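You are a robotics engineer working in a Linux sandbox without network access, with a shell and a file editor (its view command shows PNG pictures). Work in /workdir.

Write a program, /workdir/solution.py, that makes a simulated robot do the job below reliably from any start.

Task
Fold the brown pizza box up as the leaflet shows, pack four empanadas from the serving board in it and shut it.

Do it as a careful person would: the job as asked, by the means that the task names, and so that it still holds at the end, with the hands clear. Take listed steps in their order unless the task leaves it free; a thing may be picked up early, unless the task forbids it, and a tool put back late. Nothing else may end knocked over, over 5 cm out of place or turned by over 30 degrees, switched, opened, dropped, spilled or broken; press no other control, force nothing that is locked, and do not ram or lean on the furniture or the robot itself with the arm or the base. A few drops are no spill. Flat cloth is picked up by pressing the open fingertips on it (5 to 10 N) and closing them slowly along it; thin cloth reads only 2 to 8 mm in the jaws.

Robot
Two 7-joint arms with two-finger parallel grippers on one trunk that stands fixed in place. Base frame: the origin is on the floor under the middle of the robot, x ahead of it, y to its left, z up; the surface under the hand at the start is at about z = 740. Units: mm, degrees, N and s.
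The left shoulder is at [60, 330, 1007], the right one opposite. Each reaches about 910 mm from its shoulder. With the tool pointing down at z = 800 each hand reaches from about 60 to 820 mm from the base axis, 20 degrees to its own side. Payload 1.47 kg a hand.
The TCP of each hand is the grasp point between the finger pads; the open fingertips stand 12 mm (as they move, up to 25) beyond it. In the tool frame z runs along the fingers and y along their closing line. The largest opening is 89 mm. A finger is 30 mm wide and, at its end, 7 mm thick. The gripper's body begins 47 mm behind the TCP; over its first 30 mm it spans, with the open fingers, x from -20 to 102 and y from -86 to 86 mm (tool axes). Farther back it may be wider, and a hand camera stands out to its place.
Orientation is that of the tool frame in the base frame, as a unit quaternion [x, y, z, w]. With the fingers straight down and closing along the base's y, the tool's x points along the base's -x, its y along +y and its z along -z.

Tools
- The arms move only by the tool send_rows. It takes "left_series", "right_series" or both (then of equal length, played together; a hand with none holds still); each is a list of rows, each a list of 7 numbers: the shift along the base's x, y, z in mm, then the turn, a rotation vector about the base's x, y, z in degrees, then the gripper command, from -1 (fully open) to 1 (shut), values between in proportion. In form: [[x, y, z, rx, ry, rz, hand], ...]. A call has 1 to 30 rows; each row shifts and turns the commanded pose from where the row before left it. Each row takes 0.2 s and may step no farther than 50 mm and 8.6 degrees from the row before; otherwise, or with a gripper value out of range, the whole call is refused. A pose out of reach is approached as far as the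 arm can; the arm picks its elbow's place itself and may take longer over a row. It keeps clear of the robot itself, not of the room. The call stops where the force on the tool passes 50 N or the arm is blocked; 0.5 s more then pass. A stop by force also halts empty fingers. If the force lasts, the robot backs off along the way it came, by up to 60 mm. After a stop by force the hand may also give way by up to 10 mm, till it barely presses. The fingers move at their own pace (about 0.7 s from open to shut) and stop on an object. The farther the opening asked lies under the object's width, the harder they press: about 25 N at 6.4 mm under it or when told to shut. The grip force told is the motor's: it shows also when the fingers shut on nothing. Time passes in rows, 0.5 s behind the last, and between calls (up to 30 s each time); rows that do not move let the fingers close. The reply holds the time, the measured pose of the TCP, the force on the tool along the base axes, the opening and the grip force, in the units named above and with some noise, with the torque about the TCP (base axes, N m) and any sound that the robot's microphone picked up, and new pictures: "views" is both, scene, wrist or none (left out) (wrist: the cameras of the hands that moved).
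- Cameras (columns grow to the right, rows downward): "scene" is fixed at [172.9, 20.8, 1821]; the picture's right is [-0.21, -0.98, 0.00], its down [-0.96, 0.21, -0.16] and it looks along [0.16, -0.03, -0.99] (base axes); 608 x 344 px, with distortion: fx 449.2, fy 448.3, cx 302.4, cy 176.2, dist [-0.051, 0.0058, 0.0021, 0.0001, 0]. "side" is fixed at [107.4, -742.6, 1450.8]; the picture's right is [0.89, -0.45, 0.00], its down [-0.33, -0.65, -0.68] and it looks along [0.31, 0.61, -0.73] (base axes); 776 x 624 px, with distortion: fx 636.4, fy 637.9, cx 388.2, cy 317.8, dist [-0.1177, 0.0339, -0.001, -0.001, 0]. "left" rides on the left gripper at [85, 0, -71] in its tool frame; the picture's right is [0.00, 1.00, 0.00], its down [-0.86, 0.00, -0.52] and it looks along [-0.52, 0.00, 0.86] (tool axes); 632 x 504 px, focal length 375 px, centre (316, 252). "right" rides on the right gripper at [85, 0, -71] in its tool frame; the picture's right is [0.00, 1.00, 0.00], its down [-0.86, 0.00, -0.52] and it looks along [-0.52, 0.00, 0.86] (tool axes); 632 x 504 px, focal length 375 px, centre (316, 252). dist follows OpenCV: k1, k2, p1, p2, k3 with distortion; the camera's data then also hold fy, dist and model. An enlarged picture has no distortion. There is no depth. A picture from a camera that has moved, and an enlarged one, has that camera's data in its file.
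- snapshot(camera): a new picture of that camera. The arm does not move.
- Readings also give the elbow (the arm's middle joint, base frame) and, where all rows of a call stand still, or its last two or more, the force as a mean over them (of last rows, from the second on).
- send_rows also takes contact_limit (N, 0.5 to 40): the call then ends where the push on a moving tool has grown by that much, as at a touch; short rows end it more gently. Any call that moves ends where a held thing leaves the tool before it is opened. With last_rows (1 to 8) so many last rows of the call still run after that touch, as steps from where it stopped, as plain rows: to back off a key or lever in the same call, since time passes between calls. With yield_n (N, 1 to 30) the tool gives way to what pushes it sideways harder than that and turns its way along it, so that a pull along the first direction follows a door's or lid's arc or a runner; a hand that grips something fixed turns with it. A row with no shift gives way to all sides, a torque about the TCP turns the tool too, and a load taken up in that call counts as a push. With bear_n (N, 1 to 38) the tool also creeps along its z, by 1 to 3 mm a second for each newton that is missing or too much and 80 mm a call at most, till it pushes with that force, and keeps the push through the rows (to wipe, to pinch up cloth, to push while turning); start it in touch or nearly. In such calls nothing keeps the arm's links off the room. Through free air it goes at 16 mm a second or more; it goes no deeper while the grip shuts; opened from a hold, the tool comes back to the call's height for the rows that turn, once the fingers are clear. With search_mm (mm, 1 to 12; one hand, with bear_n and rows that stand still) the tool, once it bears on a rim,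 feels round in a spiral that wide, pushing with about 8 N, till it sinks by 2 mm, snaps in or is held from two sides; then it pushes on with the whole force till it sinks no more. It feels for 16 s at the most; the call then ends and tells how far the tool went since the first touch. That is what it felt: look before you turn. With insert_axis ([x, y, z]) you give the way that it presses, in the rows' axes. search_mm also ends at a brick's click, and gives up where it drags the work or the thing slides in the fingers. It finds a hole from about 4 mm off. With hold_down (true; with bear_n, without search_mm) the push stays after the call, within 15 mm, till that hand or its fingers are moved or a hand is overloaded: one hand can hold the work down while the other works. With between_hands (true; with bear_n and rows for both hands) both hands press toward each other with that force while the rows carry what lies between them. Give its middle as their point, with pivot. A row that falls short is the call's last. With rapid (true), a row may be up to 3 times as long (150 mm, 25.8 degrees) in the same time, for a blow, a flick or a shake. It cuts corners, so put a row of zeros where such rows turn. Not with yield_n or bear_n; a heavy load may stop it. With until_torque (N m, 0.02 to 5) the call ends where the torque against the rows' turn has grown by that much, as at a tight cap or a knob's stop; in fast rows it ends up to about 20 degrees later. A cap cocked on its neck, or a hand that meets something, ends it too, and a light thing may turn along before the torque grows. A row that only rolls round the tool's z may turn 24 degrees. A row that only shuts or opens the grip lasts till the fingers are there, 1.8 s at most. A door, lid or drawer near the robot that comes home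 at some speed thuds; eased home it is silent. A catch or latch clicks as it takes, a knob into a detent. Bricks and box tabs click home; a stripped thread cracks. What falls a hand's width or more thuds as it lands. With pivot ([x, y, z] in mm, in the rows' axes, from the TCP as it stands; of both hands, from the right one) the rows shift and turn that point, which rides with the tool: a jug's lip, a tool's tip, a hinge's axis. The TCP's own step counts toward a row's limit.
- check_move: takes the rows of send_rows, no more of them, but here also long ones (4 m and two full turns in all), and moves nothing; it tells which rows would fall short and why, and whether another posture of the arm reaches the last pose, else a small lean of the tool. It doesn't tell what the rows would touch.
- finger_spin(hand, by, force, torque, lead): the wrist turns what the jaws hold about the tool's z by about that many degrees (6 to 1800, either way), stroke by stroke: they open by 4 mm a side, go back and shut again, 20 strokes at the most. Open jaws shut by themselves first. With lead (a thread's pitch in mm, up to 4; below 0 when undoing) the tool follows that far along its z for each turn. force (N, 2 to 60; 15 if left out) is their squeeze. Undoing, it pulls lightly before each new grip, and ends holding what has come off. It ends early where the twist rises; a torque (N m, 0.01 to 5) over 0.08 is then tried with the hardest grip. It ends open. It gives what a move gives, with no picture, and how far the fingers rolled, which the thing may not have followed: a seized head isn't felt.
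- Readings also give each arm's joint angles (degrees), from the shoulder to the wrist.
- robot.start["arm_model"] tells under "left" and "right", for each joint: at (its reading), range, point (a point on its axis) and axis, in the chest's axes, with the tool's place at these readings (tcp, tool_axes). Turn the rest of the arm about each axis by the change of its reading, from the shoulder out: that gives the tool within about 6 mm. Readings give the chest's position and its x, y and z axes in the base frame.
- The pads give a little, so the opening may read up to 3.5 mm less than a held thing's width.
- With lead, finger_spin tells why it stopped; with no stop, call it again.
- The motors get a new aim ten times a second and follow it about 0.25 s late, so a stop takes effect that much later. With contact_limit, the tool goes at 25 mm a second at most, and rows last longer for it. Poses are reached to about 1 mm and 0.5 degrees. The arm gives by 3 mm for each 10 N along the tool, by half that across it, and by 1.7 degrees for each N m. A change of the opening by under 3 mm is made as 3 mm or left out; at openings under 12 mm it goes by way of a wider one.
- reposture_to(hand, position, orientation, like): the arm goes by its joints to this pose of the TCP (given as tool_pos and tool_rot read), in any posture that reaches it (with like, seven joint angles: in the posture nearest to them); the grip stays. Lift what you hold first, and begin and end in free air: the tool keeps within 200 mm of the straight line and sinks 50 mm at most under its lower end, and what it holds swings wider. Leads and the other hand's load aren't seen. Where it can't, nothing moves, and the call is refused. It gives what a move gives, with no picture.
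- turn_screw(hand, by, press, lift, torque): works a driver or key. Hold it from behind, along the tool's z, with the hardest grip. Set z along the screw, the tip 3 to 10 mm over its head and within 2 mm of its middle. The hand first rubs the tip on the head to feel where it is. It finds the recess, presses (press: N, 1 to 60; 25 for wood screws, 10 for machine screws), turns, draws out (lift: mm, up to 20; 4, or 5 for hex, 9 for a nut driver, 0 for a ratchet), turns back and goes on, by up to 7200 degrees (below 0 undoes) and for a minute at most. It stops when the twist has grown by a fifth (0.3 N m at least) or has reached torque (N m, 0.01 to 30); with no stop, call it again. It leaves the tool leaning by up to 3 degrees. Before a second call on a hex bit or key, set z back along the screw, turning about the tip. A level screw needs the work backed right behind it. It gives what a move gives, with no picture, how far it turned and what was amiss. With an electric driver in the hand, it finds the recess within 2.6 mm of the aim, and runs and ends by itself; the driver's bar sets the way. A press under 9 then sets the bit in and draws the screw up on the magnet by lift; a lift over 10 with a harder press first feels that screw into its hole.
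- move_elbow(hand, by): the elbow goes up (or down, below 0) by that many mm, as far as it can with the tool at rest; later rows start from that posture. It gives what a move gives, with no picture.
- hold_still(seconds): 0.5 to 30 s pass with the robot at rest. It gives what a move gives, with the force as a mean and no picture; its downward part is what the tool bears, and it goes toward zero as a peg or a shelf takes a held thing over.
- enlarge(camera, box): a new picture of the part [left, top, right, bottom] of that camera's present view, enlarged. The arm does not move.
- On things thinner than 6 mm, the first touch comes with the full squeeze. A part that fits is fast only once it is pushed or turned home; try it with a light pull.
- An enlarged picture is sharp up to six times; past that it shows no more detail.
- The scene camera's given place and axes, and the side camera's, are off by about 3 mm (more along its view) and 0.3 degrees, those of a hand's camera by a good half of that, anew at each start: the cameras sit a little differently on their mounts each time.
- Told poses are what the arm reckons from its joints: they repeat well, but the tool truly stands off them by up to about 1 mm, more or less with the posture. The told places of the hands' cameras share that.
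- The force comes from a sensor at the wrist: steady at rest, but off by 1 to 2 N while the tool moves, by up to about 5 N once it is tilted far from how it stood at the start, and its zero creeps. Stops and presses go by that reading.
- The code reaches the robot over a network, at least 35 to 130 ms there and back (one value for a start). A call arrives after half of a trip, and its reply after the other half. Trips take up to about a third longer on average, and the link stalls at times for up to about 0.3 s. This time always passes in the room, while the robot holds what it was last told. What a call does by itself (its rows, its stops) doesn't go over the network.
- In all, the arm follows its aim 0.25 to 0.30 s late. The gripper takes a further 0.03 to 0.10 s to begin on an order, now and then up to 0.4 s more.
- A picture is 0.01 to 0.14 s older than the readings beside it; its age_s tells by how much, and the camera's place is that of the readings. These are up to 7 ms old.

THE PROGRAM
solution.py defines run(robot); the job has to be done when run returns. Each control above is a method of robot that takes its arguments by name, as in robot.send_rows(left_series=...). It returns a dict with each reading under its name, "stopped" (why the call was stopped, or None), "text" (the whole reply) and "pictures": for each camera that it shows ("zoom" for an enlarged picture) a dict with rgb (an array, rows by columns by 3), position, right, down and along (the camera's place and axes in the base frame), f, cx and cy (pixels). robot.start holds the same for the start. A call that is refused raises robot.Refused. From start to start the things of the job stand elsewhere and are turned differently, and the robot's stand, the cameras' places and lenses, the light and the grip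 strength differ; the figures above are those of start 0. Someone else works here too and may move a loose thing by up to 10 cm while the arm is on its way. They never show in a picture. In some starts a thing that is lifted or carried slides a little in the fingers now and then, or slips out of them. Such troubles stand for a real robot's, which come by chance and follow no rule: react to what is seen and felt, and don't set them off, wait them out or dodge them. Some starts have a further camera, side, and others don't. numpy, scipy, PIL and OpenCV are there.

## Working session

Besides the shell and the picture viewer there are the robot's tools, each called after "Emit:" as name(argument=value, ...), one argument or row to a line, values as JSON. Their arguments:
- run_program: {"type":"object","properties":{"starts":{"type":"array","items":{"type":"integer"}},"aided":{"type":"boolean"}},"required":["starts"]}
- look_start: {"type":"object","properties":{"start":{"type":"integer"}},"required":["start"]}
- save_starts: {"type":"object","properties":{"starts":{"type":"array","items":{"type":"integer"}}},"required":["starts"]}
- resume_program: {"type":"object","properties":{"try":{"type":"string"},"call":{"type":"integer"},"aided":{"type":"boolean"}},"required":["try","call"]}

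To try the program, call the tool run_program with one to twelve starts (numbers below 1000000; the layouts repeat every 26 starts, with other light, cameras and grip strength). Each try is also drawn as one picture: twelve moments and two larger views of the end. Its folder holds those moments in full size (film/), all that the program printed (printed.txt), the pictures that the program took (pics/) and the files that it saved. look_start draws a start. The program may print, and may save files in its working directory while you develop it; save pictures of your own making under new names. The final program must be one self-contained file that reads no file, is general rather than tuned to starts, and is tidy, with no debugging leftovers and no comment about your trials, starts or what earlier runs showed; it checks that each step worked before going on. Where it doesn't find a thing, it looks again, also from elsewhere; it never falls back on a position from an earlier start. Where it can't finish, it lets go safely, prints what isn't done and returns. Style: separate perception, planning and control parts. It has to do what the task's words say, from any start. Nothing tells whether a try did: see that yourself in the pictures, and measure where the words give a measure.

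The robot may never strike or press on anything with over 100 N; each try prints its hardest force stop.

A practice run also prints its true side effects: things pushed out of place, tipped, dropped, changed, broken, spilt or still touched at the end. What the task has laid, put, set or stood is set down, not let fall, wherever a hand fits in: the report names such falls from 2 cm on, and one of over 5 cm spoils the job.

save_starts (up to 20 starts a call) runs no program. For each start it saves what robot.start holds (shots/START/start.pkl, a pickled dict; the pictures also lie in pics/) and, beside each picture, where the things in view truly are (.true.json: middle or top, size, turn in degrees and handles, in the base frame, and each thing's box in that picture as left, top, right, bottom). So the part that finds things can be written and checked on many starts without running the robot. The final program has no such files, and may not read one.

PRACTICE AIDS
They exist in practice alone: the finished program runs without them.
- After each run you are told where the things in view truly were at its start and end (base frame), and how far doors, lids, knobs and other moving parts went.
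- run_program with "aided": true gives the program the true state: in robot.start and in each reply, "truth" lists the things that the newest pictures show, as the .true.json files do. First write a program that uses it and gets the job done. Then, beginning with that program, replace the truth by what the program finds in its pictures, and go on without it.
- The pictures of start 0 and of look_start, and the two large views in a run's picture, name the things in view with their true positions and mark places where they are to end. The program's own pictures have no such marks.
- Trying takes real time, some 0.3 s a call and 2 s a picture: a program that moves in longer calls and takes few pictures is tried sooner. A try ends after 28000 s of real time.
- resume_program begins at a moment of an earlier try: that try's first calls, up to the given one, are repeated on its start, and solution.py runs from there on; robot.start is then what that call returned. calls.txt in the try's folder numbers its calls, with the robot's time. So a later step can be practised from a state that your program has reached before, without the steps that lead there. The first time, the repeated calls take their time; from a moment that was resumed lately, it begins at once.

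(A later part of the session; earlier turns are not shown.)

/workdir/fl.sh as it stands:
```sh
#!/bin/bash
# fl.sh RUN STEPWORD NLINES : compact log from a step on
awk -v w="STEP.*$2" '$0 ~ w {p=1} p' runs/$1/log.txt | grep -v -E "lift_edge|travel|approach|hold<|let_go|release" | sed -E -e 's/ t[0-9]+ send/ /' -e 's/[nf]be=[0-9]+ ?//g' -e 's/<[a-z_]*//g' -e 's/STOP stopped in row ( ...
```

Emit:
run_program(
  starts=[0,7,24,25,2,10],
  aided=true,
)

```text
start 0: the program ran to its end; ended at 627 s after 312 calls; force stops 1, the hardest at 53 N; side effects: none; picture: runs/042_start0/film.png
truly, at the start (base frame, mm): brown pizza box middle [403.0, -128.0, 741.0], turned 168.0 degrees; empanada middle [354.0, 238.0, 766.0], turned 140.0 degrees; brown pizza box inside top [402.0, -130.0, 743.0], turned 168.0 degrees; empanada middle [411.0, 289.0, 766.0], turned 133.0 degrees; empanada middle [306.0, 179.0, 766.0], turned 135.0 degrees; empanada middle [455.0, 351.0, 766.0], turned 142.0 degrees; brown pizza box left front ear middle [567.0, -53.0, 741.0], turned to -0.0 degrees (shut 90.0, open 0.0); leaflet middle [724.0, -73.0, 873.0], turned -79.0 degrees; brown pizza box left side middle [545.0, -159.0, 741.0], turned to 0.0 degrees (shut 90.0, open 0.0); brown pizza box front wall middle [425.0, -25.0, 741.0], turned to -0.0 degrees (shut 90.0, open 0.0); brown pizza box wall top middle [430.0, 2.0, 741.0], turned to -0.0 degrees (shut 90.0, open 0.0); serving board middle [383.0, 266.0, 746.0], turned 138.0 degrees; brown pizza box inner wall middle [436.0, 28.0, 741.0], turned to -0.0 degrees (shut 90.0, open 0.0); brown pizza box left back ear middle [523.0, -261.0, 741.0], turned to 0.0 degrees (shut 90.0, open 0.0); brown pizza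 box back wall middle [381.0, -232.0, 741.0], turned to -0.0 degrees (shut 90.0, open 0.0); brown pizza box right front ear middle [283.0, 7.0, 741.0], turned to -0.0 degrees (shut 90.0, open 0.0)
truly, at the end (base frame, mm): brown pizza box middle [363.0, -122.0, 742.0], turned -160.0 degrees; empanada middle [354.0, 238.0, 766.0], turned 140.0 degrees; brown pizza box inside top [364.0, -124.0, 743.0], turned -160.0 degrees; empanada middle [411.0, 289.0, 766.0], turned 133.0 degrees; empanada middle [306.0, 179.0, 766.0], turned 135.0 degrees; empanada middle [455.0, 351.0, 766.0], turned 142.0 degrees; brown pizza box right back ear middle [298.0, -233.0, 771.0], turned to 83.3 degrees (shut 90.0, open 0.0); brown pizza box left back ear middle [485.0, -161.0, 771.0], turned to 88.3 degrees (shut 90.0, open 0.0); brown pizza box back wall middle [400.0, -221.0, 742.0], turned to 0.0 degrees (shut 90.0, open 0.0); brown pizza box right side middle [245.0, -166.0, 765.0], turned to 78.0 degrees (shut 90.0, open 0.0); brown pizza box left side middle [482.0, -78.0, 765.0], turned to 77.6 degrees (shut 90.0, open 0.0); brown pizza box lid middle [435.0, -315.0, 742.0], turned to -0.0 degrees (shut 90.0, open 0.0); brown pizza box inner wall middle [323.0, -13.0, 781.0], turned to 6.9 degrees (shut 90.0, open 0.0); brown pizza box right front ear middle [244.0, -81.0, 771.0], turned to 87.0 degrees (shut 90.0, open 0.0); brown pizza box left front ear middle [428.0, -13.0, 771.0], turned to 86.7 degrees (shut 90.0, open 0.0); brown pizza box right lid wing middle [309.0, -365.0, 742.0], turned to 0.1 degrees (shut 90.0, open 0.0)
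truly, parts that move: brown pizza box left front ear turns from 90 (shut) to 0 (open) degrees: -0 at the start, -78.9 to 166.4 on the way, 86.7 at the end; brown pizza box left side turns from 90 (shut) to 0 (open) degrees: 0 at the start, 0 to 161.3 on the way, 77.6 at the end; brown pizza box front wall turns from 90 (shut) to 0 (open) degrees: -0 at the start, -0 to 88.3 on the way, 14.3 at the end; brown pizza box wall top turns from 90 (shut) to 0 (open) degrees: -0 at the start, -0.1 to 157.4 on the way, 94 at the end; brown pizza box inner wall turns from 90 (shut) to 0 (open) degrees: -0 at the start, -1.4 to 18.1 on the way, 6.9 at the end; brown pizza box left back ear turns from 90 (shut) to 0 (open) degrees: 0 at the start, -78.9 to 167 on the way, 88.3 at the end; brown pizza box back wall turns from 90 (shut) to 0 (open) degrees: -0 at the start, -0 to 1.4 on the way, 0 at the end; brown pizza box right front ear turns from 90 (shut) to 0 (open) degrees: -0 at the start, -78.9 to 167 on the way, 87 at the end
Trouble with folding and locking the front wall: a move was cut short: stopped in row 6 (left hand): the force on the tool passed its limit at 53 N (the readings are from after the stop); the commanded pose is now the measured one
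Trouble with folding and locking the front wall: the tabs don't click into their slots
Trouble with folding and locking the front wall: the box isn't as expected
Trouble with folding and locking the front wall: a move was cut short: out of reach
Not done: folding and locking the front wall; raising the back wall; folding the lid's far wing; folding the lid's near wing; folding the lid's flap; packing four empanadas; shutting the box

start 7: the program ran to its end; ended at 682 s after 381 calls; force stops 0; side effects: none; picture: runs/042_start7/film.png
truly, at the start (base frame, mm): brown pizza box middle [390.0, -146.0, 741.0], turned 163.0 degrees; empanada middle [453.0, 289.0, 766.0], turned 56.0 degrees; brown pizza box inside top [390.0, -148.0, 743.0], turned 163.0 degrees; empanada middle [576.0, 200.0, 766.0], turned 58.0 degrees; empanada middle [389.0, 330.0, 766.0], turned 51.0 degrees; empanada middle [510.0, 238.0, 766.0], turned 49.0 degrees; brown pizza box left back ear middle [498.0, -290.0, 741.0], turned to 0.0 degrees (shut 90.0, open 0.0); brown pizza box left lid wing middle [457.0, -386.0, 741.0], turned to 0.0 degrees (shut 90.0, open 0.0); brown pizza box left side middle [529.0, -189.0, 741.0], turned to 0.0 degrees (shut 90.0, open 0.0); leaflet middle [725.0, -141.0, 873.0], turned -98.0 degrees; brown pizza box back wall middle [359.0, -247.0, 741.0], turned to -0.0 degrees (shut 90.0, open 0.0); brown pizza box lid middle [329.0, -343.0, 741.0], turned to 0.0 degrees (shut 90.0, open 0.0); brown pizza box left front ear middle [561.0, -87.0, 741.0], turned to -0.0 degrees (shut 90.0, open 0.0); serving board middle [484.0, 263.0, 746.0], turned 54.0 degrees; brown pizza box lid flap middle [300.0, -435.0, 741.0], turned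 to 0.0 degrees (shut 90.0, open 0.0); brown pizza box front wall middle [422.0, -45.0, 741.0], turned to -0.0 degrees (shut 90.0, open 0.0)
truly, at the end (base frame, mm): brown pizza box inside top [335.0, -184.0, 743.0], turned -164.0 degrees; brown pizza box lid middle [336.0, -190.0, 790.0], turned to 92.4 degrees (shut 90.0, open 0.0); brown pizza box back wall middle [358.0, -262.0, 766.0], turned to 87.3 degrees (shut 90.0, open 0.0)
truly, parts that move: brown pizza box left back ear turns from 90 (shut) to 0 (open) degrees: 0 at the start, -75.5 to 163.1 on the way, 89.5 at the end; brown pizza box left lid wing turns from 90 (shut) to 0 (open) degrees: 0 at the start, 0 to 172 on the way, 88.6 at the end; brown pizza box left side turns from 90 (shut) to 0 (open) degrees: 0 at the start, 0 to 160.3 on the way, 89.2 at the end; brown pizza box back wall turns from 90 (shut) to 0 (open) degrees: -0 at the start, -0 to 90.5 on the way, 87.3 at the end; brown pizza box lid turns from 90 (shut) to 0 (open) degrees: 0 at the start, 0 to 92.4 on the way, 92.4 at the end; brown pizza box left front ear turns from 90 (shut) to 0 (open) degrees: -0 at the start, -75.5 to 166.1 on the way, 89.6 at the end; brown pizza box lid flap turns from 90 (shut) to 0 (open) degrees: 0 at the start, -15.8 to 101.6 on the way, 87.1 at the end; brown pizza box front wall turns from 90 (shut) to 0 (open) degrees: -0 at the start, -0 to 90.9 on the way, 89.4 at the end
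The box is packed and shut.

start 24: the program ran to its end; ended at 773 s after 429 calls; force stops 0; side effects: none; picture: runs/042_start24/film.png
truly, at the start (base frame, mm): brown pizza box middle [564.0, -193.0, 741.0], turned 156.0 degrees; empanada middle [513.0, 140.0, 766.0], turned -64.0 degrees; brown pizza box inside top [564.0, -195.0, 743.0], turned 156.0 degrees; empanada middle [580.0, 177.0, 766.0], turned -73.0 degrees; empanada middle [653.0, 199.0, 766.0], turned -66.0 degrees; empanada middle [722.0, 232.0, 766.0], turned -71.0 degrees; brown pizza box right back ear middle [389.0, -230.0, 741.0], turned to 0.0 degrees (shut 90.0, open 0.0); brown pizza box back wall middle [521.0, -290.0, 741.0], turned to -0.0 degrees (shut 90.0, open 0.0); brown pizza box right side middle [431.0, -134.0, 741.0], turned to 0.0 degrees (shut 90.0, open 0.0); serving board middle [615.0, 186.0, 746.0], turned -68.0 degrees; brown pizza box right lid wing middle [355.0, -330.0, 741.0], turned to 0.0 degrees (shut 90.0, open 0.0); brown pizza box lid middle [480.0, -382.0, 741.0], turned to -0.0 degrees (shut 90.0, open 0.0); brown pizza box right front ear middle [475.0, -36.0, 741.0], turned to -0.0 degrees (shut 90.0, open 0.0); brown pizza box front wall middle [607.0, -97.0, 741.0], turned to -0.0 degrees (shut 90.0, open 0.0); brown pizza box wall top middle [618.0, -72.0, 741.0], turned to -0.0 degrees (shut 90.0, open 0.0); brown pizza box left back ear middle [654.0, -349.0, 741.0], turned to 0.0 degrees (shut 90.0, open 0.0)
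truly, at the end (base frame, mm): brown pizza box inside top [523.0, -86.0, 743.0], turned 176.0 degrees; brown pizza box wall top middle [529.0, -6.0, 790.0], turned to 82.6 degrees (shut 90.0, open 0.0)
truly, parts that move: brown pizza box right back ear turns from 90 (shut) to 0 (open) degrees: 0 at the start, -77.9 to 165 on the way, 89.5 at the end; brown pizza box back wall turns from 90 (shut) to 0 (open) degrees: -0 at the start, -0 to 90.5 on the way, 87.3 at the end; brown pizza box right side turns from 90 (shut) to 0 (open) degrees: 0 at the start, 0 to 160.9 on the way, 89.2 at the end; brown pizza box right lid wing turns from 90 (shut) to 0 (open) degrees: 0 at the start, 0 to 172 on the way, 89.3 at the end; brown pizza box lid turns from 90 (shut) to 0 (open) degrees: -0 at the start, -0.3 to 92.6 on the way, 92.6 at the end; brown pizza box right front ear turns from 90 (shut) to 0 (open) degrees: -0 at the start, -77.9 to 167.7 on the way, 89.6 at the end; brown pizza box front wall turns from 90 (shut) to 0 (open) degrees: -0 at the start, -0 to 90.8 on the way, 89.4 at the end; brown pizza box wall top turns from 90 (shut) to 0 (open) degrees: -0 at the start, -1.6 to 97.9 on the way, 82.6 at the end
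The box is packed and shut.

start 25: the program ran to its end; ended at 170 s after 93 calls; force stops 1, the hardest at 58 N; side effects: none; picture: runs/042_start25/film.png
truly, at the start (base frame, mm): brown pizza box middle [389.0, -224.0, 741.0], turned -167.0 degrees; empanada middle [457.0, 98.0, 766.0], turned -169.0 degrees; brown pizza box inside top [390.0, -225.0, 743.0], turned -167.0 degrees; empanada middle [452.0, 175.0, 766.0], turned -176.0 degrees; empanada middle [432.0, 248.0, 766.0], turned -167.0 degrees; empanada middle [474.0, 24.0, 766.0], turned -174.0 degrees; serving board middle [453.0, 139.0, 746.0], turned -171.0 degrees; brown pizza box front wall middle [365.0, -121.0, 741.0], turned to -0.0 degrees (shut 90.0, open 0.0); brown pizza box back wall middle [414.0, -327.0, 741.0], turned to -0.0 degrees (shut 90.0, open 0.0); brown pizza box left side middle [531.0, -190.0, 741.0], turned to 0.0 degrees (shut 90.0, open 0.0); brown pizza box wall top middle [359.0, -94.0, 741.0], turned to -0.0 degrees (shut 90.0, open 0.0); brown pizza box inner wall middle [353.0, -68.0, 741.0], turned to -0.0 degrees (shut 90.0, open 0.0); brown pizza box left front ear middle [506.0, -86.0, 741.0], turned to -0.0 degrees (shut 90.0, open 0.0); brown pizza box left back ear middle [555.0, -293.0, 741.0], turned to 0.0 degrees (shut 90.0, open 0.0); brown pizza box right side middle [248.0, -257.0, 741.0], turned to 0.0 degrees (shut 90.0, open 0.0); leaflet middle [693.0, -219.0, 873.0], turned -82.0 degrees
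truly, at the end (base frame, mm): brown pizza box middle [451.0, -231.0, 742.0], turned 180.0 degrees; empanada middle [457.0, 98.0, 766.0], turned -169.0 degrees; brown pizza box inside top [451.0, -233.0, 743.0], turned 180.0 degrees; empanada middle [452.0, 175.0, 766.0], turned -176.0 degrees; empanada middle [432.0, 248.0, 766.0], turned -167.0 degrees; empanada middle [474.0, 24.0, 766.0], turned -174.0 degrees; brown pizza box left back ear middle [582.0, -336.0, 765.0], turned to -15.6 degrees (shut 90.0, open 0.0); leaflet middle [693.0, -219.0, 873.0], turned -82.0 degrees; serving board middle [453.0, 139.0, 746.0], turned -171.0 degrees; brown pizza box left side middle [575.0, -232.0, 766.0], turned to 84.0 degrees (shut 90.0, open 0.0); brown pizza box back wall middle [451.0, -337.0, 742.0], turned to -0.0 degrees (shut 90.0, open 0.0)
truly, parts that move: brown pizza box front wall turns from 90 (shut) to 0 (open) degrees: -0 at the start, -0 to -0 on the way, -0 at the end; brown pizza box back wall turns from 90 (shut) to 0 (open) degrees: -0 at the start, -0 to -0 on the way, -0 at the end; brown pizza box left side turns from 90 (shut) to 0 (open) degrees: 0 at the start, 0 to 148.5 on the way, 84 at the end; brown pizza box wall top turns from 90 (shut) to 0 (open) degrees: -0 at the start, -0.1 to -0 on the way, -0 at the end; brown pizza box inner wall turns from 90 (shut) to 0 (open) degrees: -0 at the start, -0 to 0.1 on the way, 0 at the end; brown pizza box left front ear turns from 90 (shut) to 0 (open) degrees: -0 at the start, -36.3 to -0 on the way, -2.6 at the end; brown pizza box left back ear turns from 90 (shut) to 0 (open) degrees: 0 at the start, -36.5 to 0 on the way, -15.6 at the end; brown pizza box right side turns from 90 (shut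) to 0 (open) degrees: 0 at the start, 0 to 0 on the way, 0 at the end
Trouble with folding the far side up: a move was cut short: stopped in row 24 (right hand): the force on the tool passed its limit at 58 N (the readings are from after the stop); the commanded pose is now the measured one
Trouble drawing the left hand back: a move was cut short: out of reach
Trouble with folding the near side up: the left hand can't reach [ 513. -216.  945.]
Trouble with folding the near side up: the left hand can't reach [ 513. -216.  945.]
Trouble with folding the near side up: the left hand can't reach [ 513. -216.  945.]
Trouble with folding the near side up: the left hand can't reach [ 513. -216.  945.]
Not done: folding the near side up; folding the back ears in; folding the front ears in; folding and locking the front wall; raising the back wall; folding the lid's far wing; folding the lid's near wing; folding the lid's flap; packing four empanadas; shutting the box

start 2: the program ran to its end; ended at 741 s after 408 calls; force stops 0; side effects: none; picture: runs/042_start2/film.png
truly, at the start (base frame, mm): brown pizza box middle [370.0, -91.0, 741.0], turned 178.0 degrees; empanada middle [529.0, 251.0, 766.0], turned 107.0 degrees; brown pizza box inside top [370.0, -93.0, 743.0], turned 178.0 degrees; empanada middle [308.0, 194.0, 766.0], turned 100.0 degrees; empanada middle [457.0, 226.0, 766.0], turned 98.0 degrees; empanada middle [381.0, 216.0, 766.0], turned 105.0 degrees; brown pizza box left side middle [516.0, -96.0, 741.0], turned to 0.0 degrees (shut 90.0, open 0.0); brown pizza box left front ear middle [518.0, 12.0, 741.0], turned to -0.0 degrees (shut 90.0, open 0.0); brown pizza box left back ear middle [512.0, -201.0, 741.0],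 turned to 0.0 degrees (shut 90.0, open 0.0); brown pizza box front wall middle [373.0, 14.0, 741.0], turned to -0.0 degrees (shut 90.0, open 0.0); brown pizza box back wall middle [367.0, -197.0, 741.0], turned to -0.0 degrees (shut 90.0, open 0.0); brown pizza box wall top middle [374.0, 42.0, 741.0], turned to -0.0 degrees (shut 90.0, open 0.0); brown pizza box inner wall middle [375.0, 68.0, 741.0], turned to -0.0 degrees (shut 90.0, open 0.0); serving board middle [421.0, 222.0, 746.0], turned 103.0 degrees; brown pizza box left lid wing middle [499.0, -305.0, 741.0], turned to 0.0 degrees (shut 90.0, open 0.0); brown pizza box lid middle [364.0, -298.0, 741.0], turned to 0.0 degrees (shut 90.0, open 0.0)
truly, at the end (base frame, mm): brown pizza box inside top [360.0, -128.0, 743.0], turned -164.0 degrees; brown pizza box back wall middle [382.0, -206.0, 766.0], turned to 87.4 degrees (shut 90.0, open 0.0); serving board middle [421.0, 222.0, 746.0], turned 103.0 degrees; brown pizza box lid middle [361.0, -133.0, 789.0], turned to 92.9 degrees (shut 90.0, open 0.0); brown pizza box right back ear middle [290.0, -228.0, 766.0], turned to 89.6 degrees (shut 90.0, open 0.0)
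truly, parts that move: brown pizza box left side turns from 90 (shut) to 0 (open) degrees: 0 at the start, 0 to 161.1 on the way, 89.2 at the end; brown pizza box left front ear turns from 90 (shut) to 0 (open) degrees: -0 at the start, -78.6 to 165.8 on the way, 89.6 at the end; brown pizza box left back ear turns from 90 (shut) to 0 (open) degrees: 0 at the start, -78.5 to 165.7 on the way, 89.6 at the end; brown pizza box front wall turns from 90 (shut) to 0 (open) degrees: -0 at the start, -0 to 91.3 on the way, 89.4 at the end; brown pizza box back wall turns from 90 (shut) to 0 (open) degrees: -0 at the start, -0 to 90.5 on the way, 87.4 at the end; brown pizza box wall top turns from 90 (shut) to 0 (open) degrees: -0 at the start, -1.5 to 97.9 on the way, 83.3 at the end; brown pizza box inner wall turns from 90 (shut) to 0 (open) degrees: -0 at the start, -1.1 to 108.5 on the way, 95.8 at the end; brown pizza box left lid wing turns from 90 (shut) to 0 (open) degrees: 0 at the start, -0.4 to 172 on the way, 88.9 at the end
The box is packed and shut.

start 10: the program ran to its end; ended at 907 s after 479 calls; force stops 0; side effects: emp broken; picture: runs/042_start10/film.png
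truly, at the start (base frame, mm): brown pizza box middle [422.0, -211.0, 741.0], turned 179.0 degrees; empanada middle [331.0, 89.0, 766.0], turned -91.0 degrees; brown pizza box inside top [422.0, -213.0, 743.0], turned 179.0 degrees; empanada middle [408.0, 91.0, 766.0], turned -100.0 degrees; empanada middle [483.0, 76.0, 766.0], turned -93.0 degrees; empanada middle [559.0, 74.0, 766.0], turned -98.0 degrees; serving board middle [443.0, 83.0, 746.0], turned -95.0 degrees; brown pizza box inner wall middle [423.0, -51.0, 741.0], turned to -0.0 degrees (shut 90.0, open 0.0); brown pizza box back wall middle [421.0, -317.0, 741.0], turned to -0.0 degrees (shut 90.0, open 0.0); brown pizza box right side middle [276.0, -210.0, 741.0], turned to 0.0 degrees (shut 90.0, open 0.0); brown pizza box right back ear middle [275.0, -315.0, 741.0], turned to 0.0 degrees (shut 90.0, open 0.0); brown pizza box wall top middle [423.0, -78.0, 741.0], turned to -0.0 degrees (shut 90.0, open 0.0); brown pizza box front wall middle [423.0, -106.0, 741.0], turned to -0.0 degrees (shut 90.0, open 0.0); brown pizza box lid middle [420.0, -418.0, 741.0], turned to 0.0 degrees (shut 90.0, open 0.0); brown pizza box left side middle [567.0, -213.0, 741.0], turned to 0.0 degrees (shut 90.0, open 0.0); brown pizza box right front ear middle [277.0, -102.0, 741.0], turned to -0.0 degrees (shut 90.0, open 0.0)
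truly, at the end (base frame, mm): brown pizza box middle [382.0, -203.0, 741.0], turned -172.0 degrees; brown pizza box inside top [383.0, -204.0, 743.0], turned -172.0 degrees; brown pizza box lid middle [383.0, -209.0, 789.0], turned to 91.3 degrees (shut 90.0, open 0.0); brown pizza box back wall middle [393.0, -284.0, 766.0], turned to 88.8 degrees (shut 90.0, open 0.0); brown pizza box wall top middle [372.0, -125.0, 790.0], turned to 82.0 degrees (shut 90.0, open 0.0); brown pizza box right lid wing middle [267.0, -221.0, 771.0], turned to 89.7 degrees (shut 90.0, open 0.0); brown pizza box left lid wing middle [499.0, -190.0, 771.0], turned to 89.7 degrees (shut 90.0, open 0.0); serving board middle [443.0, 83.0, 746.0], turned -95.0 degrees
truly, parts that move: brown pizza box inner wall turns from 90 (shut) to 0 (open) degrees: -0 at the start, -1.3 to 109.2 on the way, 97 at the end; brown pizza box back wall turns from 90 (shut) to 0 (open) degrees: -0 at the start, -0 to 90.5 on the way, 88.8 at the end; brown pizza box right side turns from 90 (shut) to 0 (open) degrees: 0 at the start, 0 to 160.8 on the way, 89.1 at the end; brown pizza box right back ear turns from 90 (shut) to 0 (open) degrees: 0 at the start, -77.7 to 166.1 on the way, 89.5 at the end; brown pizza box wall top turns from 90 (shut) to 0 (open) degrees: -0 at the start, -1.6 to 98.1 on the way, 82 at the end; brown pizza box front wall turns from 90 (shut) to 0 (open) degrees: -0 at the start, -0 to 90.7 on the way, 89.4 at the end; brown pizza box lid turns from 90 (shut) to 0 (open) degrees: 0 at the start, 0 to 91.3 on the way, 91.3 at the end; brown pizza box left side turns from 90 (shut) to 0 (open) degrees: 0 at the start, 0 to 160.9 on the way, 90.1 at the end
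Trouble with folding the far side up: the pictures don't show it done
The box is packed and shut.
```

```bash
cd /workdir; ./fl.sh 042_start0 locking 45
```

```text
STEP folding and locking the front wall call 166 wall 872
  169 look box(360.2 -126.3 199.9) ns=84 fs=84 nfe=87 ffe=88 T(359.0 -126.0 200.0) || ns=84 fs=83 nfe=86 
  177 look box(360.1 -126.8 200.1) ns=84 fs=84 nfe=87 ffe=88 T(360.0 -127.0 200.0) || ns=84 fs=83 nfe=86 front=2
183 *6 crease_wall_top |l [0 -112 83] F[1 -2 1] nfe=87 front=73 top=11 inner=8 
184 *17 crease_wall_top |l [1 -200 131] F[0 0 -0] fs=83 nfe=86 front=34 top=4 
  187 look box(362.0 -124.2 200.1) ns=81 fs=84 nfe=87 ffe=88 front=38 T(360.0 -127.0 200.0) || ns=84 fs=83 nfe=86 front=34 top=4
189 *13 crease_wall_top |l [15 -68 89] F[0 -2 1] o50.7 nfe=87 ffe=87 front=77 top=8 inner=5 
190 *9 crease_wall_top |l [15 -94 40] F[0 -1 0] o19.2 nfe=86 ffe=86 front=68 top=7 inner=4 
191 *24 crease_wall_top |l [15 -129 9] F[0 -1 4] o16.6 g1.2 front=5 top=86 inner=7 LEFT24
192 *1 crease_wall_top |l [15 -128 6] F[-0 -3 5] o17.0 front=2 top=92 
193 *12 crease_wall_top |l [15 -136 121] F[0 0 0] o44.8 fs=83 front=17 top=47 
  196 look box(361.9 -126.3 200.1) ns=83 fs=84 nfe=87 ffe=88 front=17 top=48 T(360.0 -126.0 200.0) || ns=84 fs=83 nfe=86 front=17 top=47
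198 *4 roll_inner_wall |l [15 -171 50] F[0 1 -0] 
199 *26 roll_inner_wall |l [15 -45 53] F[1 -0 4] ns=88 nfe=103 ffe=104 front=88 top=84 inner=7 
200 *8 roll_inner_wall |l [14 -78 53] F[1 -1 3] o64.8 g1.7 ns=87 nfe=86 ffe=86 front=38 top=76 inner=5 
201 *7 roll_inner_wall |l [14 -77 39] F[1 -6 9] o58.8 g5.4 front=34 top=110 inner=6 
202 *4 roll_inner_wall |l [14 -74 42] F[3 -21 28] o44.4 g14.9 ns=90 nfe=150 ffe=150 front=47 top=117 
203 *5 fold_front |l [14 -73 19] F[-0 -1 6] o17.8 ns=77 nfe=136 ffe=136 front=31 top=157 inner=7 
204 *15 lock_front |l [15 -72 9] F[0 1 4] ns=76 nfe=134 ffe=134 top=156 inner=17 
205 *3 lock_front |l [15 -73 10] F[-0 4 3] ffe=133 
206 *13 lock_front |l [15 -78 62] F[0 -0 0] g12.6 ns=77 nfe=92 ffe=92 front=40 top=102 inner=7 LEFT13
207 *1 lock_front |l [15 -77 61] F[1 -0 3] g12.0 nfe=93 ffe=93 front=41 
208 *9 lock_front |l [15 -73 53] F[2 -2 16] g12.2 ns=86 nfe=113 ffe=113 front=42 top=111 
209 *3 lock_front |l [15 -77 71] F[1 0 0] g12.7 ns=85 nfe=87 ffe=86 front=40 top=93 inner=6 
210 *6 fold_front |l [14 -72 43] F[1 0 4] o45.9 |r [1 66 6] F[2 -2 6] o89.5 g2.5 ns=78 nfe=112 ffe=112 front=35 top=114 inner=7 STOP stopped in row 6 
PRINT Trouble with folding and locking the front wall: a move was cut short: stopped in row 6 (left hand): the force on the tool passed its limit at 5
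  219 survey box(361.6 -125.4 200.0) ns=80 fs=78 nfe=88 ffe=89 front=31 top=94 inner=87 T(361.0 -126.0 200.0) || inner=6
  222 look box(355.7 -107.1 200.0) ns=79 fs=78 nfe=88 ffe=89 front=32 top=91 inner=85 T(361.0 -126.0 200.0) || ns=78 fs=78 nfe=87 ffe=87 front=32 inne
  230 look box(354.5 -107.3 200.0) ns=79 fs=78 nfe=88 ffe=89 front=60 top=125 inner=83 T(361.0 -126.0 200.0) || ns=78 fs=78 nfe=87 ffe=87 front=32 inn
232 *18 fold_front |l [16 -73 32] F[0 -2 3] o48.1 front=26 top=106 
233 *4 fold_front |l [16 -74 19] F[1 -1 3] o19.2 g4.5 ns=79 nfe=89 ffe=89 top=142 inner=9 LEFT4
234 *1 fold_front |l [15 -73 18] F[2 -0 7] o19.2 g4.7 nfe=90 ffe=90 top=143 
235 *15 lock_front |l [15 -68 11] F[0 2 6] nfe=109 ffe=109 top=156 inner=17 
236 *3 lock_front |l [15 -73 10] F[1 3 6] nfe=108 ffe=108 inner=18 
237 *13 lock_front |l [15 -78 59] F[2 -2 1] o5.5 nfe=87 ffe=87 front=24 top=96 inner=6 
238 *9 lock_front |l [15 -78 42] F[1 -3 3] o5.9 front=6 top=119 
239 *3 lock_front |l [15 -78 68] F[1 -2 -1] o4.8 front=32 top=84 inner=5 
240 *6 fold_front |l [15 -69 22] F[1 -0 3] o35.1 front=2 top=134 inner=8 
241 *15 lock_front |l [15 -69 11] F[0 0 2] nfe=112 ffe=112 front=5 top=156 inner=17 LEFT15
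242 *1 lock_front |l [15 -69 10] F[1 3 6] nfe=109 ffe=109 front=2 
243 *3 lock_front |l [14 -74 10] F[0 3 6] nfe=108 ffe=108 inner=18 
244 *13 lock_front |l [60 -78 59] F[1 0 1] ns=78 nfe=87 front=10 top=104 inner=7 LEFT13
245 *1 lock_front |l [60 -78 60] F[0 0 0] front=11 top=102 LEFT1
246 *1 lock_front |l [60 -78 60] F[1 0 0] top=100 
247 *9 lock_front |l [60 -74 47] F[0 3 7] ffe=87 top=116 inner=8 
```

```bash
cd /workdir && cut -c1-170 runs/042_start25/log.txt | sed -n 1,75p
```

```text
STEP folding the far side up call 0 wall 0
1 t6 repo travel<survey |l [470 174 1174] F[0 0 0] o88.8 
2 t12 repo travel<survey |r [470 -333 1173] F[0 0 -0] o88.8 
  4 survey box(387.7 -224.7 193.3)  TRUE(389.0 -224.0 193.0) || 
  SLIDE to 330.0 -230.0 180.0
5 t16 send*1 travel<approach<slide<plac |l [-173 -372 422] F[-0 -0 -0] o0.0 
6 t18 repo travel<approach<slide<plac |l [0 -135 194] F[-0 -0 0] o0.0 
  7 look box(387.2 -220.9 193.2)  TRUE(389.0 -224.0 193.0) || 
8 t19 send*3 approach<slide<place |l [-0 -135 75] F[-0 0 -0] o0.0 
9 t22 send*14 approach<slide<place |l [0 -135 9] F[-0 0 -0] o0.0 
10 t24 send*1 travel<approach<slide<plac |r [-54 131 421] F[0 0 -0] o0.0 
11 t26 repo travel<approach<slide<plac |r [0 200 193] F[0 0 -0] o0.0 
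  12 look box(388.8 -226.2 193.4)  TRUE(389.0 -224.0 193.0) || 
13 t27 send*4 approach<slide<place |r [-0 200 73] F[0 0 0] o0.0 
14 t31 send*14 approach<slide<place |r [-0 200 7] F[0 0 -0] o0.0 
15 t33 send*6 slide<place |l [-0 -138 4] F[1 -5 10] o0.0 |r [1 200 3] F[4 -0 13] o0.0 
16 t37 send*17 slide<place |l [30 -140 4] F[-3 1 12] o0.0 |r [124 181 3] F[-7 1 13] o0.0 
17 t39 send*9 slide<place |l [7 -135 133] F[-0 -0 -0] o0.0 |r [26 200 131] F[-0 -0 -0] o0.0 
18 t41 send*1 travel<survey<place |l [7 -136 144] F[-0 0 -0] o88.8 
19 t43 repo travel<survey<place |l [-70 -404 434] F[-0 0 -0] o88.8 
20 t44 send*1 travel<survey<place |r [26 200 143] F[-0 0 -0] o88.8 
21 t46 repo travel<survey<place |r [-70 103 434] F[0 -0 -0] o88.8 
  23 survey box(334.5 -232.3 183.5)  TRUE(337.0 -233.0 183.0) || 
24 t49 repo travel<calibrate<place |r [1 255 170] F[-0 -0 0] o88.8 
  25 look box(335.8 -235.3 183.7)  TRUE(337.0 -233.0 183.0) || 
26 t51 repo travel<calibrate<place |r [-105 109 200] F[-0 -0 -0] o88.8 
  27 look box(336.8 -236.4 183.5)  TRUE(337.0 -233.0 183.0) || 
28 t53 repo travel<calibrate<place |r [0 -110 170] F[0 -0 -0] o88.8 
  29 look box(336.9 -232.3 183.7)  TRUE(337.0 -233.0 183.0) || 
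30 t57 repo travel<calibrate<place |r [-57 105 434] F[0 -0 -0] o88.8 
  31 look box(335.7 -235.8 183.6)  TRUE(337.0 -233.0 183.0) || 
32 t60 repo travel<calibrate<place |l [1 -120 170] F[-0 0 -0] o88.8 
  33 look box(335.3 -230.0 183.4)  TRUE(337.0 -233.0 183.0) || 
34 t63 repo travel<calibrate<place |l [-95 -80 200] F[-0 -0 -1] o88.8 
  35 look box(336.8 -229.3 183.4)  TRUE(337.0 -233.0 183.0) || 
36 t65 repo travel<calibrate<place |l [0 -50 190] F[0 -1 0] o88.8 
  37 look box(337.0 -230.6 183.3)  TRUE(337.0 -233.0 183.0) || 
38 t69 repo travel<calibrate<place |l [-87 -400 435] F[-0 0 -0] o88.8 
  39 look box(335.2 -229.3 183.3)  TRUE(337.0 -233.0 183.0) || 
  39 calib box(335.2 -229.3 183.3)  TRUE(337.0 -233.0 183.0) || 
  mounts {'left': '[0.61 1.23 3.02 0.12 0.10 -0.16]', 'right': '[-0.97 0.88 2.45 0.08 0.02 0.02]'} [0.26 1.51 0.00]
40 t75 repo travel<approach<hold<fold_ |l [62 -14 193] F[-0 0 0] o88.8 
  41 look box(336.1 -232.2 183.5)  TRUE(337.0 -233.0 183.0) || 
42 t76 send*3 approach<hold<fold_side |l [62 -16 75] F[-0 0 0] o88.8 
43 t80 send*14 approach<hold<fold_side |l [62 -16 8] F[-0 0 -0] o88.8 
44 t82 send*9 hold<fold_side |l [61 -16 3] F[0 -3 20] o89.2 
45 t84 send*7 hold<fold_side |l [61 -15 3] F[3 -5 30] o89.2 
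46 t86 send*1 travel<lift_edge<fold_side |r [-58 106 422] F[-0 0 -0] o0.0 
47 t88 repo travel<lift_edge<fold_side |r [-192 9 131] F[-0 -0 -0] o0.0 
  48 look box(335.9 -232.6 183.6) fs=2 TRUE(337.0 -233.0 183.0) || 
49 t90 send*4 lift_edge<fold_side |r [-192 10 4] F[-0 0 -0] o0.0 
50 t94 send*13 lift_edge<fold_side |r [-186 10 1] F[-9 -0 0] o0.0 
51 t95 send*2 lift_edge<fold_side |r [-186 10 1] F[-12 -0 1] o0.0 
52 t96 send*1 lift_edge<fold_side |r [-186 10 1] F[-14 0 2] o0.0 
53 t99 send*12 lift_edge<fold_side |r [-167 12 38] F[-12 4 7] o0.0 fs=51 
54 t105 send*24 fold_side |l [61 -16 3] F[0 -2 4] o88.8 |r [-85 10 27] F[3 1 11] o0.0 fs=148 ffe=-36 fbe=-36 STOP stopped in row 24 (right hand): the force on the tool pa
PRINT Trouble with folding the far side up: a move was cut short: stopped in row 24 (right hand): the force on the tool passed its limit at 58 N (the readings are from af
55 t114 send*11 let_go |l [61 -15 3] F[0 -2 4] o88.8 |r [-83 11 165] F[-0 -0 -0] o12.8 fs=84 ffe=-16 fbe=-16 
56 t116 send*7 release<let_go |l [61 -10 147] F[-0 0 0] o88.8 
57 t118 send*11 let_go |l [63 -10 274] F[-0 0 -0] o88.8 STOP OUT OF REACH clock: 118.5
left_tool_pos: [273.1, -225.0, 1026.1]
left_tool_rot: [-0.03, 1.0, -0.002, 0.002]
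left_ft_force: [0.2, 0.0, -0.2]
left_torqu
PRINT Trouble drawing the left hand back: a move was cut short: out of reach
58 t124 repo travel<survey |l [-89 -402 433] F[-0 0 -1] o88.8 
59 t125 send*1 travel<survey |r [-84 10 178] F[-0 -0 0] o88.8 
60 t129 repo travel<survey |r [-57 105 434] F[-0 0 -0] o88.8 
  62 survey box(336.0 -232.8 183.3) fs=84 ffe=-16 fbe=-16 TRUE(336.0 -233.0 183.0) || fs=84 fbe=-16
STEP folding the near side up call 62 wall 320
  SLIDE to 440.0 -230.0 180.0
63 t132 send*1 travel<approach<slide<plac |l [-87 -406 422] F[-0 0 -0] o0.0 
64 t134 repo travel<approach<slide<plac |l [0 -135 194] F[-0 -0 -0] o0.0 ffe=-16 
  65 look box(335.3 -232.7 183.3) fs=85 ffe=-17 fbe=-16 TRUE(336.0 -233.0 183.0) || fs=84 ffe=-16 fbe=-16
66 t135 send*3 approach<slide<place |l [1 -135 74] F[-0 0 -0] o0.0 
```

```bash
cd /workdir && for s in 7 24 2 10; do echo == $s; ./fl.sh 042_start$s locking 60 | grep -E "crease_wall_top|roll_inner|fold_front|lock_front" | sed -E 's/ [a-z_]+ \|l//' | tail -n +5 | head -14 | cut -c1-120; done
```

```text
== 7
144 *24 [15 -125 9] F[1 0 9] o16.3 g2.3 nfe=85 front=6 top=88 inner=11 
145 *12 [16 -137 122] F[0 -0 0] o45.2 fs=81 front=22 top=42 
150 *4 [14 -170 53] F[0 0 1] 
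151 *26 [14 -46 52] F[-0 -3 6] ns=87 nfe=99 ffe=103 front=91 top=77 inner=12 
152 *8 [14 -75 54] F[0 1 3] o65.0 g1.2 ns=88 nfe=88 ffe=88 front=78 top=90 inner=9 
153 *7 [14 -70 42] F[2 3 11] o58.5 g3.4 ns=90 nfe=89 ffe=89 top=86 inner=26 
154 *4 [14 -65 33] F[-0 -0 2] o38.8 g1.3 ns=89 nfe=90 ffe=90 front=88 top=89 inner=32 LEFT4
155 *1 [14 -66 33] F[-1 1 4] o38.4 g1.4 nfe=89 ffe=89 top=90 
156 *5 [14 -74 21] F[2 -4 16] o20.5 g9.6 ns=90 nfe=90 ffe=90 front=90 top=97 inner=60 
157 *15 [15 -76 6] F[0 -5 5] o16.0 ns=89 front=89 top=73 inner=98 
158 *3 [15 -79 6] F[-1 -1 3] o9.1 front=90 top=71 inner=109 
159 *13 [16 -79 60] F[0 -0 0] top=78 inner=101 
160 *9 [15 -77 51] F[4 -6 19] nfe=91 ffe=91 front=91 top=84 inner=96 heard: click, click 
161 *3 [16 -79 69] F[0 -0 0] nfe=90 ffe=90 front=89 inner=95 
== 24
194 *24 [14 -125 10] F[1 0 6] o15.9 g1.5 ffe=85 front=7 top=90 inner=9 
195 *12 [15 -137 123] F[-0 0 -1] o45.1 fs=84 front=21 top=44 
200 *4 [15 -168 53] F[-1 0 -0] 
201 *26 [15 -45 53] F[-1 -2 3] ns=87 nfe=102 ffe=98 front=91 top=79 inner=9 
202 *8 [15 -75 54] F[0 2 3] o64.8 g1.4 ns=88 nfe=89 ffe=89 front=79 top=88 inner=8 
203 *7 [15 -69 43] F[1 3 9] o58.1 g3.2 ns=90 top=89 inner=21 
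204 *4 [15 -66 36] F[-1 0 2] o38.3 g1.5 nfe=91 ffe=90 front=89 top=94 LEFT4
205 *1 [15 -66 32] F[-0 1 4] o38.3 front=90 top=97 inner=24 
206 *5 [14 -74 22] F[2 -6 12] o20.8 g7.8 top=98 inner=59 
207 *15 [14 -75 5] F[0 -2 2] o20.0 ns=89 nfe=90 front=89 top=80 inner=87 
208 *3 [14 -80 5] F[1 -3 3] o9.2 ns=88 front=90 top=71 inner=109 
209 *13 [15 -78 59] F[-0 0 -0] ns=89 top=78 inner=100 
210 *9 [15 -76 51] F[3 -5 15] nfe=91 front=91 top=82 inner=97 heard: click, click 
211 *3 [15 -78 68] F[0 0 -0] nfe=90 front=89 
== 2
171 *24 [14 -125 11] F[2 -0 8] o16.0 g3.0 ffe=85 front=9 top=86 inner=11 
172 *12 [15 -137 122] F[0 -0 -0] o45.1 fs=82 front=23 top=41 
177 *4 [15 -169 54] F[0 -0 -0] 
178 *26 [15 -47 55] F[2 -6 10] ns=85 nfe=108 ffe=102 front=91 top=69 inner=16 
179 *8 [15 -76 54] F[1 1 3] o64.5 ns=87 nfe=94 ffe=89 front=83 top=83 inner=10 
180 *7 [15 -71 41] F[1 1 7] o57.5 g2.8 ns=91 nfe=93 front=84 top=92 inner=18 
181 *4 [15 -66 36] F[1 -1 7] o39.9 g6.9 nfe=92 front=86 inner=28 
182 *5 [15 -73 23] F[0 -5 13] o20.4 g6.9 ns=90 nfe=91 ffe=90 front=90 top=98 inner=59 
183 *15 [15 -75 6] F[1 -3 1] o17.2 ns=88 nfe=90 front=89 top=75 inner=95 
184 *3 [15 -79 6] F[1 -1 -0] o9.2 front=90 top=72 inner=108 
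185 *13 [14 -78 60] F[0 0 -0] ns=89 top=78 inner=101 
186 *9 [14 -77 51] F[3 -6 17] nfe=91 ffe=91 front=91 top=83 inner=96 heard: click, click 
187 *3 [15 -78 70] F[0 -0 -0] nfe=90 ffe=90 front=89 
188 *2 [15 -78 150] F[0 0 -0] 
== 10
237 *24 [14 -124 13] F[1 1 9] o17.6 g2.7 ffe=86 front=12 top=84 inner=11 
238 *12 [14 -136 122] F[0 -0 -0] o44.5 fs=87 front=26 top=41 
243 *4 [15 -167 56] F[0 0 0] 
244 *26 [15 -45 52] F[-0 -2 4] ns=88 nfe=98 ffe=95 front=91 top=80 inner=10 
245 *8 [15 -74 54] F[0 2 4] o64.3 g1.5 nfe=88 ffe=89 front=77 top=90 inner=9 
246 *7 [15 -68 43] F[1 4 10] o58.9 g4.3 ns=90 nfe=89 top=89 inner=20 
247 *4 [15 -66 35] F[-1 -0 1] o38.1 g2.1 nfe=92 ffe=90 front=89 top=93 inner=25 LEFT4
248 *1 [15 -66 34] F[-1 0 4] o37.6 g1.2 nfe=91 top=95 
249 *5 [14 -74 24] F[2 -6 16] o20.3 g8.1 front=90 top=98 inner=57 
250 *15 [14 -73 8] F[1 -4 6] o22.4 ns=89 nfe=90 front=89 top=86 inner=76 
251 *3 [14 -77 8] F[0 -2 6] o15.2 ns=88 top=72 inner=100 
252 *3 [14 -80 8] F[-1 1 4] o9.1 front=90 top=71 inner=109 
253 *13 [14 -77 60] F[0 0 -0] ns=89 top=78 inner=101 
254 *9 [14 -76 51] F[3 -4 14] nfe=91 front=91 top=82 inner=98 heard: click, click 
```

```bash
cd /workdir && for s in 0 7 24 25 2 10; do echo == $s; grep -E "send\*(2[0-9]|30) fold_side|send\*[123] fold_side" runs/042_start$s/log.txt | cut -c1-120 | head -8; done; echo; ./fl.sh 042_start10 packing 90 | grep -v survey
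```

```text
== 0
54 t99 send*23 fold_side |r [-82 10 25] F[8 7 27] o0.0 fs=152 ffe=-44 fbe=-44 
55 t100 send*3 fold_side |r [-80 10 18] F[9 7 24] o0.0 fs=161 ffe=-79 fbe=-79 
56 t105 send*21 fold_side |r [-162 10 46] F[-0 0 0] o0.0 fs=83 ffe=-36 fbe=-38 
57 t106 send*3 fold_side |r [-171 10 150] F[-0 0 0] o0.0 
97 t184 send*24 fold_side |r [77 10 19] F[-1 4 13] o0.0 ns=159 nfe=-70 nbe=-70 
98 t186 send*3 fold_side |r [76 10 18] F[2 4 21] o0.0 ns=161 nfe=-79 nbe=-79 
99 t191 send*21 fold_side |r [161 10 46] F[0 0 0] o0.0 ns=82 nfe=-38 nbe=-38 
100 t192 send*3 fold_side |r [171 10 152] F[-0 -0 1] o0.0 
== 7
54 t104 send*24 fold_side |r [-83 11 27] F[10 6 28] o0.0 fs=149 ffe=-33 fbe=-33 
55 t105 send*3 fold_side |r [-82 10 18] F[10 0 18] o0.0 fs=160 ffe=-76 fbe=-76 
56 t110 send*21 fold_side |r [-161 10 45] F[0 -0 0] o0.0 fs=82 ffe=-34 fbe=-36 
57 t112 send*3 fold_side |r [-171 10 150] F[-0 -0 -0] o0.0 
78 t156 send*24 fold_side |r [75 10 19] F[-1 3 15] o0.0 ns=160 nfe=-72 nbe=-72 
79 t157 send*3 fold_side |r [75 10 18] F[0 5 21] o0.0 ns=161 nfe=-79 nbe=-79 
80 t162 send*21 fold_side |r [161 10 46] F[-0 -0 1] o0.0 ns=82 nfe=-38 nbe=-38 
81 t163 send*3 fold_side |r [171 11 150] F[0 -0 0] o0.0 
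== 24
55 t104 send*24 fold_side |r [-84 11 29] F[13 4 24] o0.0 fs=145 ffe=-23 fbe=-23 
56 t106 send*3 fold_side |r [-84 11 25] F[11 2 25] o0.0 fs=151 ffe=-42 fbe=-42 
57 t107 send*3 fold_side |r [-82 11 18] F[10 2 21] o0.0 fs=161 ffe=-78 fbe=-78 
58 t112 send*22 fold_side |r [-161 12 46] F[-0 -0 0] o0.0 fs=82 ffe=-35 fbe=-37 
59 t113 send*3 fold_side |r [-171 12 152] F[-0 -0 0] o0.0 
81 t162 send*23 fold_side |r [77 10 21] F[-0 2 14] o0.0 ns=157 nfe=-61 nbe=-61 
82 t164 send*3 fold_side |r [76 10 18] F[1 4 18] o0.0 ns=161 nfe=-78 nbe=-78 
83 t168 send*21 fold_side |r [161 10 46] F[0 -0 -0] o0.0 ns=81 nfe=-37 nbe=-37 
== 25
54 t105 send*24 fold_side |l [61 -16 3] F[0 -2 4] o88.8 |r [-85 10 27] F[3 1 11] o0.0 fs=148 ffe=-36 fbe=-36 STOP stoppe
== 2
35 t65 send*24 fold_side |r [-82 10 25] F[8 7 28] o0.0 fs=150 ffe=-38 fbe=-38 
36 t66 send*3 fold_side |r [-78 10 17] F[12 6 25] o0.0 fs=161 ffe=-79 fbe=-78 
37 t71 send*21 fold_side |r [-161 11 46] F[-0 -0 -0] o0.0 fs=82 ffe=-36 fbe=-38 
38 t73 send*3 fold_side |r [-172 11 150] F[0 -0 -0] o0.0 
59 t119 send*24 fold_side |r [78 10 18] F[-0 6 15] o0.0 ns=160 nfe=-74 nbe=-74 
60 t124 send*21 fold_side |r [161 11 45] F[-0 -0 0] o0.0 ns=82 nfe=-35 nbe=-35 
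61 t125 send*3 fold_side |r [171 11 151] F[-0 -0 -0] o0.0 
== 10
54 t106 send*24 fold_side |r [-82 10 26] F[24 -3 39] o0.0 fs=149 ffe=-32 fbe=-32 
55 t111 send*21 fold_side |r [-161 10 46] F[-0 -0 0] o0.0 fs=64 ffe=-9 fbe=-10 
56 t112 send*3 fold_side |r [-170 10 150] F[-0 -0 -0] o0.0 
77 t156 send*30 fold_side |r [-88 11 26] F[12 0 18] o0.0 fs=149 ffe=-36 fbe=-36 
78 t158 send*2 fold_side |r [-86 12 19] F[9 -3 15] o0.0 fs=159 ffe=-71 fbe=-71 
79 t159 send*3 fold_side |r [-85 11 18] F[11 -2 22] o0.0 fs=161 ffe=-78 fbe=-78 
80 t164 send*21 fold_side |r [-162 10 46] F[-0 0 -0] o0.0 fs=81 ffe=-31 fbe=-33 
81 t165 send*3 fold_side |r [-172 9 151] F[0 0 -0] o0.0 

STEP packing four empanadas call 361 wall 2214
370 *2 carry |l [-68 -287 60] F[0 0 -0] o62.1 
371 *9 carry |l [-68 -287 18] F[-0 0 -0] o62.1 
372 *4 grip_gently |l [-68 -287 15] F[-0 0 0] o46.1 
373 *2 grip_gently |l [-68 -288 16] F[0 0 -0] o48.8 
374 *4 grip_gently |l [-68 -288 15] F[-0 0 -0] o43.5 LEFT4
375 *1 grip_gently |l [-69 -287 16] F[-0 -0 -0] o44.0 
376 *2 grip_gently |l [-69 -287 16] F[0 0 -0] o46.7 
377 *4 grip_gently |l [-69 -287 16] F[0 0 -0] o41.9 g1.1 LEFT4
378 *1 grip_gently |l [-69 -287 16] F[0 0 -0] o41.9 g2.4 
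379 *2 grip_gently |l [-69 -287 16] F[-0 0 0] o44.8 
380 *4 grip_gently |l [-69 -287 16] F[-0 0 1] o41.3 g4.4 
381 *5 carry |l [-69 -286 72] F[0 0 -1] o41.3 g4.6 lid=16 
382 *14 carry |l [-54 -23 73] F[0 0 -1] o41.3 g4.2 bw=26 
  383 look box(379.2 -202.5 188.2) nw=88 fw=86 flap=82 bw=25 lid=14 T(381.0 -202.0 188.0) || bw=26
385 *8 carry |l [-55 -23 7] F[0 -0 -0] o41.3 g4.4 
386 *10 carry |l [-54 -24 135] F[0 0 0] o54.1 fw=90 
395 *2 carry |l [-141 -263 60] F[0 0 0] o62.4 
396 *9 carry |l [-141 -264 18] F[-0 0 0] o62.4 
397 *4 grip_gently |l [-140 -264 16] F[-0 0 0] o46.4 
398 *2 grip_gently |l [-140 -264 16] F[0 0 0] o49.3 
399 *4 grip_gently |l [-140 -264 16] F[-0 0 1] o44.8 g3.5 
400 *5 carry |l [-140 -264 71] F[0 -0 -1] o44.8 g3.2 lid=16 
401 *14 carry |l [53 -23 73] F[0 0 -1] o44.8 g3.5 bw=26 
  402 look box(381.2 -202.2 188.1) nw=88 fw=86 flap=83 bw=27 lid=14 T(381.0 -202.0 188.0) || bw=26
404 *8 carry |l [53 -22 7] F[-0 0 -0] o44.8 g3.7 
405 *10 carry |l [54 -23 135] F[-0 1 0] o54.4 nw=90 
414 *2 carry |l [8 -296 60] F[0 0 -0] o62.4 
415 *9 carry |l [8 -297 19] F[-0 0 0] o62.4 
416 *4 grip_gently |l [8 -297 16] F[-0 0 0] o46.4 
417 *2 grip_gently |l [8 -297 17] F[-0 0 0] o49.6 
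418 *4 grip_gently |l [8 -297 16] F[-0 -0 1] o44.8 g3.5 
419 *5 carry |l [8 -296 72] F[-0 -0 -1] o44.8 g3.3 
420 *14 carry |l [-54 39 73] F[-0 0 -1] o44.8 g2.9 fw=90 bw=26 
  421 look box(379.1 -201.7 188.1) nw=88 fw=86 flap=83 bw=28 lid=13 T(381.0 -202.0 188.0) || fw=90 bw=26 lid=16
423 *8 carry |l [-54 39 7] F[-0 0 0] o44.8 g3.1 
424 *10 carry |l [-54 39 134] F[0 0 0] o54.4 
433 *2 carry |l [-215 -251 60] F[0 0 0] o62.1 
434 *9 carry |l [-215 -251 18] F[-0 0 0] o62.1 
435 *4 grip_gently |l [-215 -251 15] F[-0 0 0] o46.1 
436 *2 grip_gently |l [-215 -251 16] F[-0 0 0] o49.3 
437 *4 grip_gently |l [-215 -251 15] F[-0 0 1] o44.8 g3.9 
438 *5 carry |l [-215 -250 71] F[0 0 -1] o44.8 g3.6 
439 *14 carry |l [53 39 72] F[-1 0 -1] o44.8 g3.4 nw=90 bw=26 
  440 look box(379.0 -201.3 189.2) nw=87 fw=86 flap=84 bw=28 lid=14 T(381.0 -202.0 188.0) || nw=90 bw=26 lid=16
442 *8 carry |l [54 39 7] F[-0 0 -0] o44.8 g3.7 
443 *10 carry |l [53 39 134] F[-0 0 -0] o54.4 
STEP shutting the box call 454 wall 2548
  459 look box(380.5 -202.2 188.4) nw=88 fw=81 flap=84 bw=26 lid=16 T(381.0 -202.0 188.0) || nw=90 fw=90 flap=49 lid=16
461 *5 shut |r [26 261 97] F[0 -0 -0] bw=26 
462 *2 shut |r [26 246 97] F[0 0 -0] bw=27 
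463 *20 shut |r [26 42 133] F[-0 1 0] bw=88 lid=36 
464 *5 shut |r [26 31 97] F[-0 1 2] bw=90 lid=52 
465 *5 shut |r [26 29 73] F[0 -0 2] lid=68 
466 *3 shut |l [-26 -126 79] F[0 -0 -0] 
467 *10 shut |l [-25 -82 57] F[-0 -4 0] flap=100 
468 *5 shut |l [-25 -81 53] F[-0 -4 -0] |r [24 27 65] F[2 4 7] o0.0 flap=106 lid=76 
469 *5 shut |l [-25 -85 54] F[0 -3 -2] |r [24 27 57] F[2 3 6] o0.0 flap=93 bw=89 lid=85 
470 *10 shut |l [-25 -55 91] F[0 -0 -0] flap=92 lid=87 
471 *11 shut |l [-25 -56 54] F[-0 -0 1] flap=89 lid=91 
472 *11 shut |l [-25 -165 177] F[-0 -0 -0] |r [26 150 190] F[0 -0 -0] o0.0 
PRINT The box is packed and shut.
```

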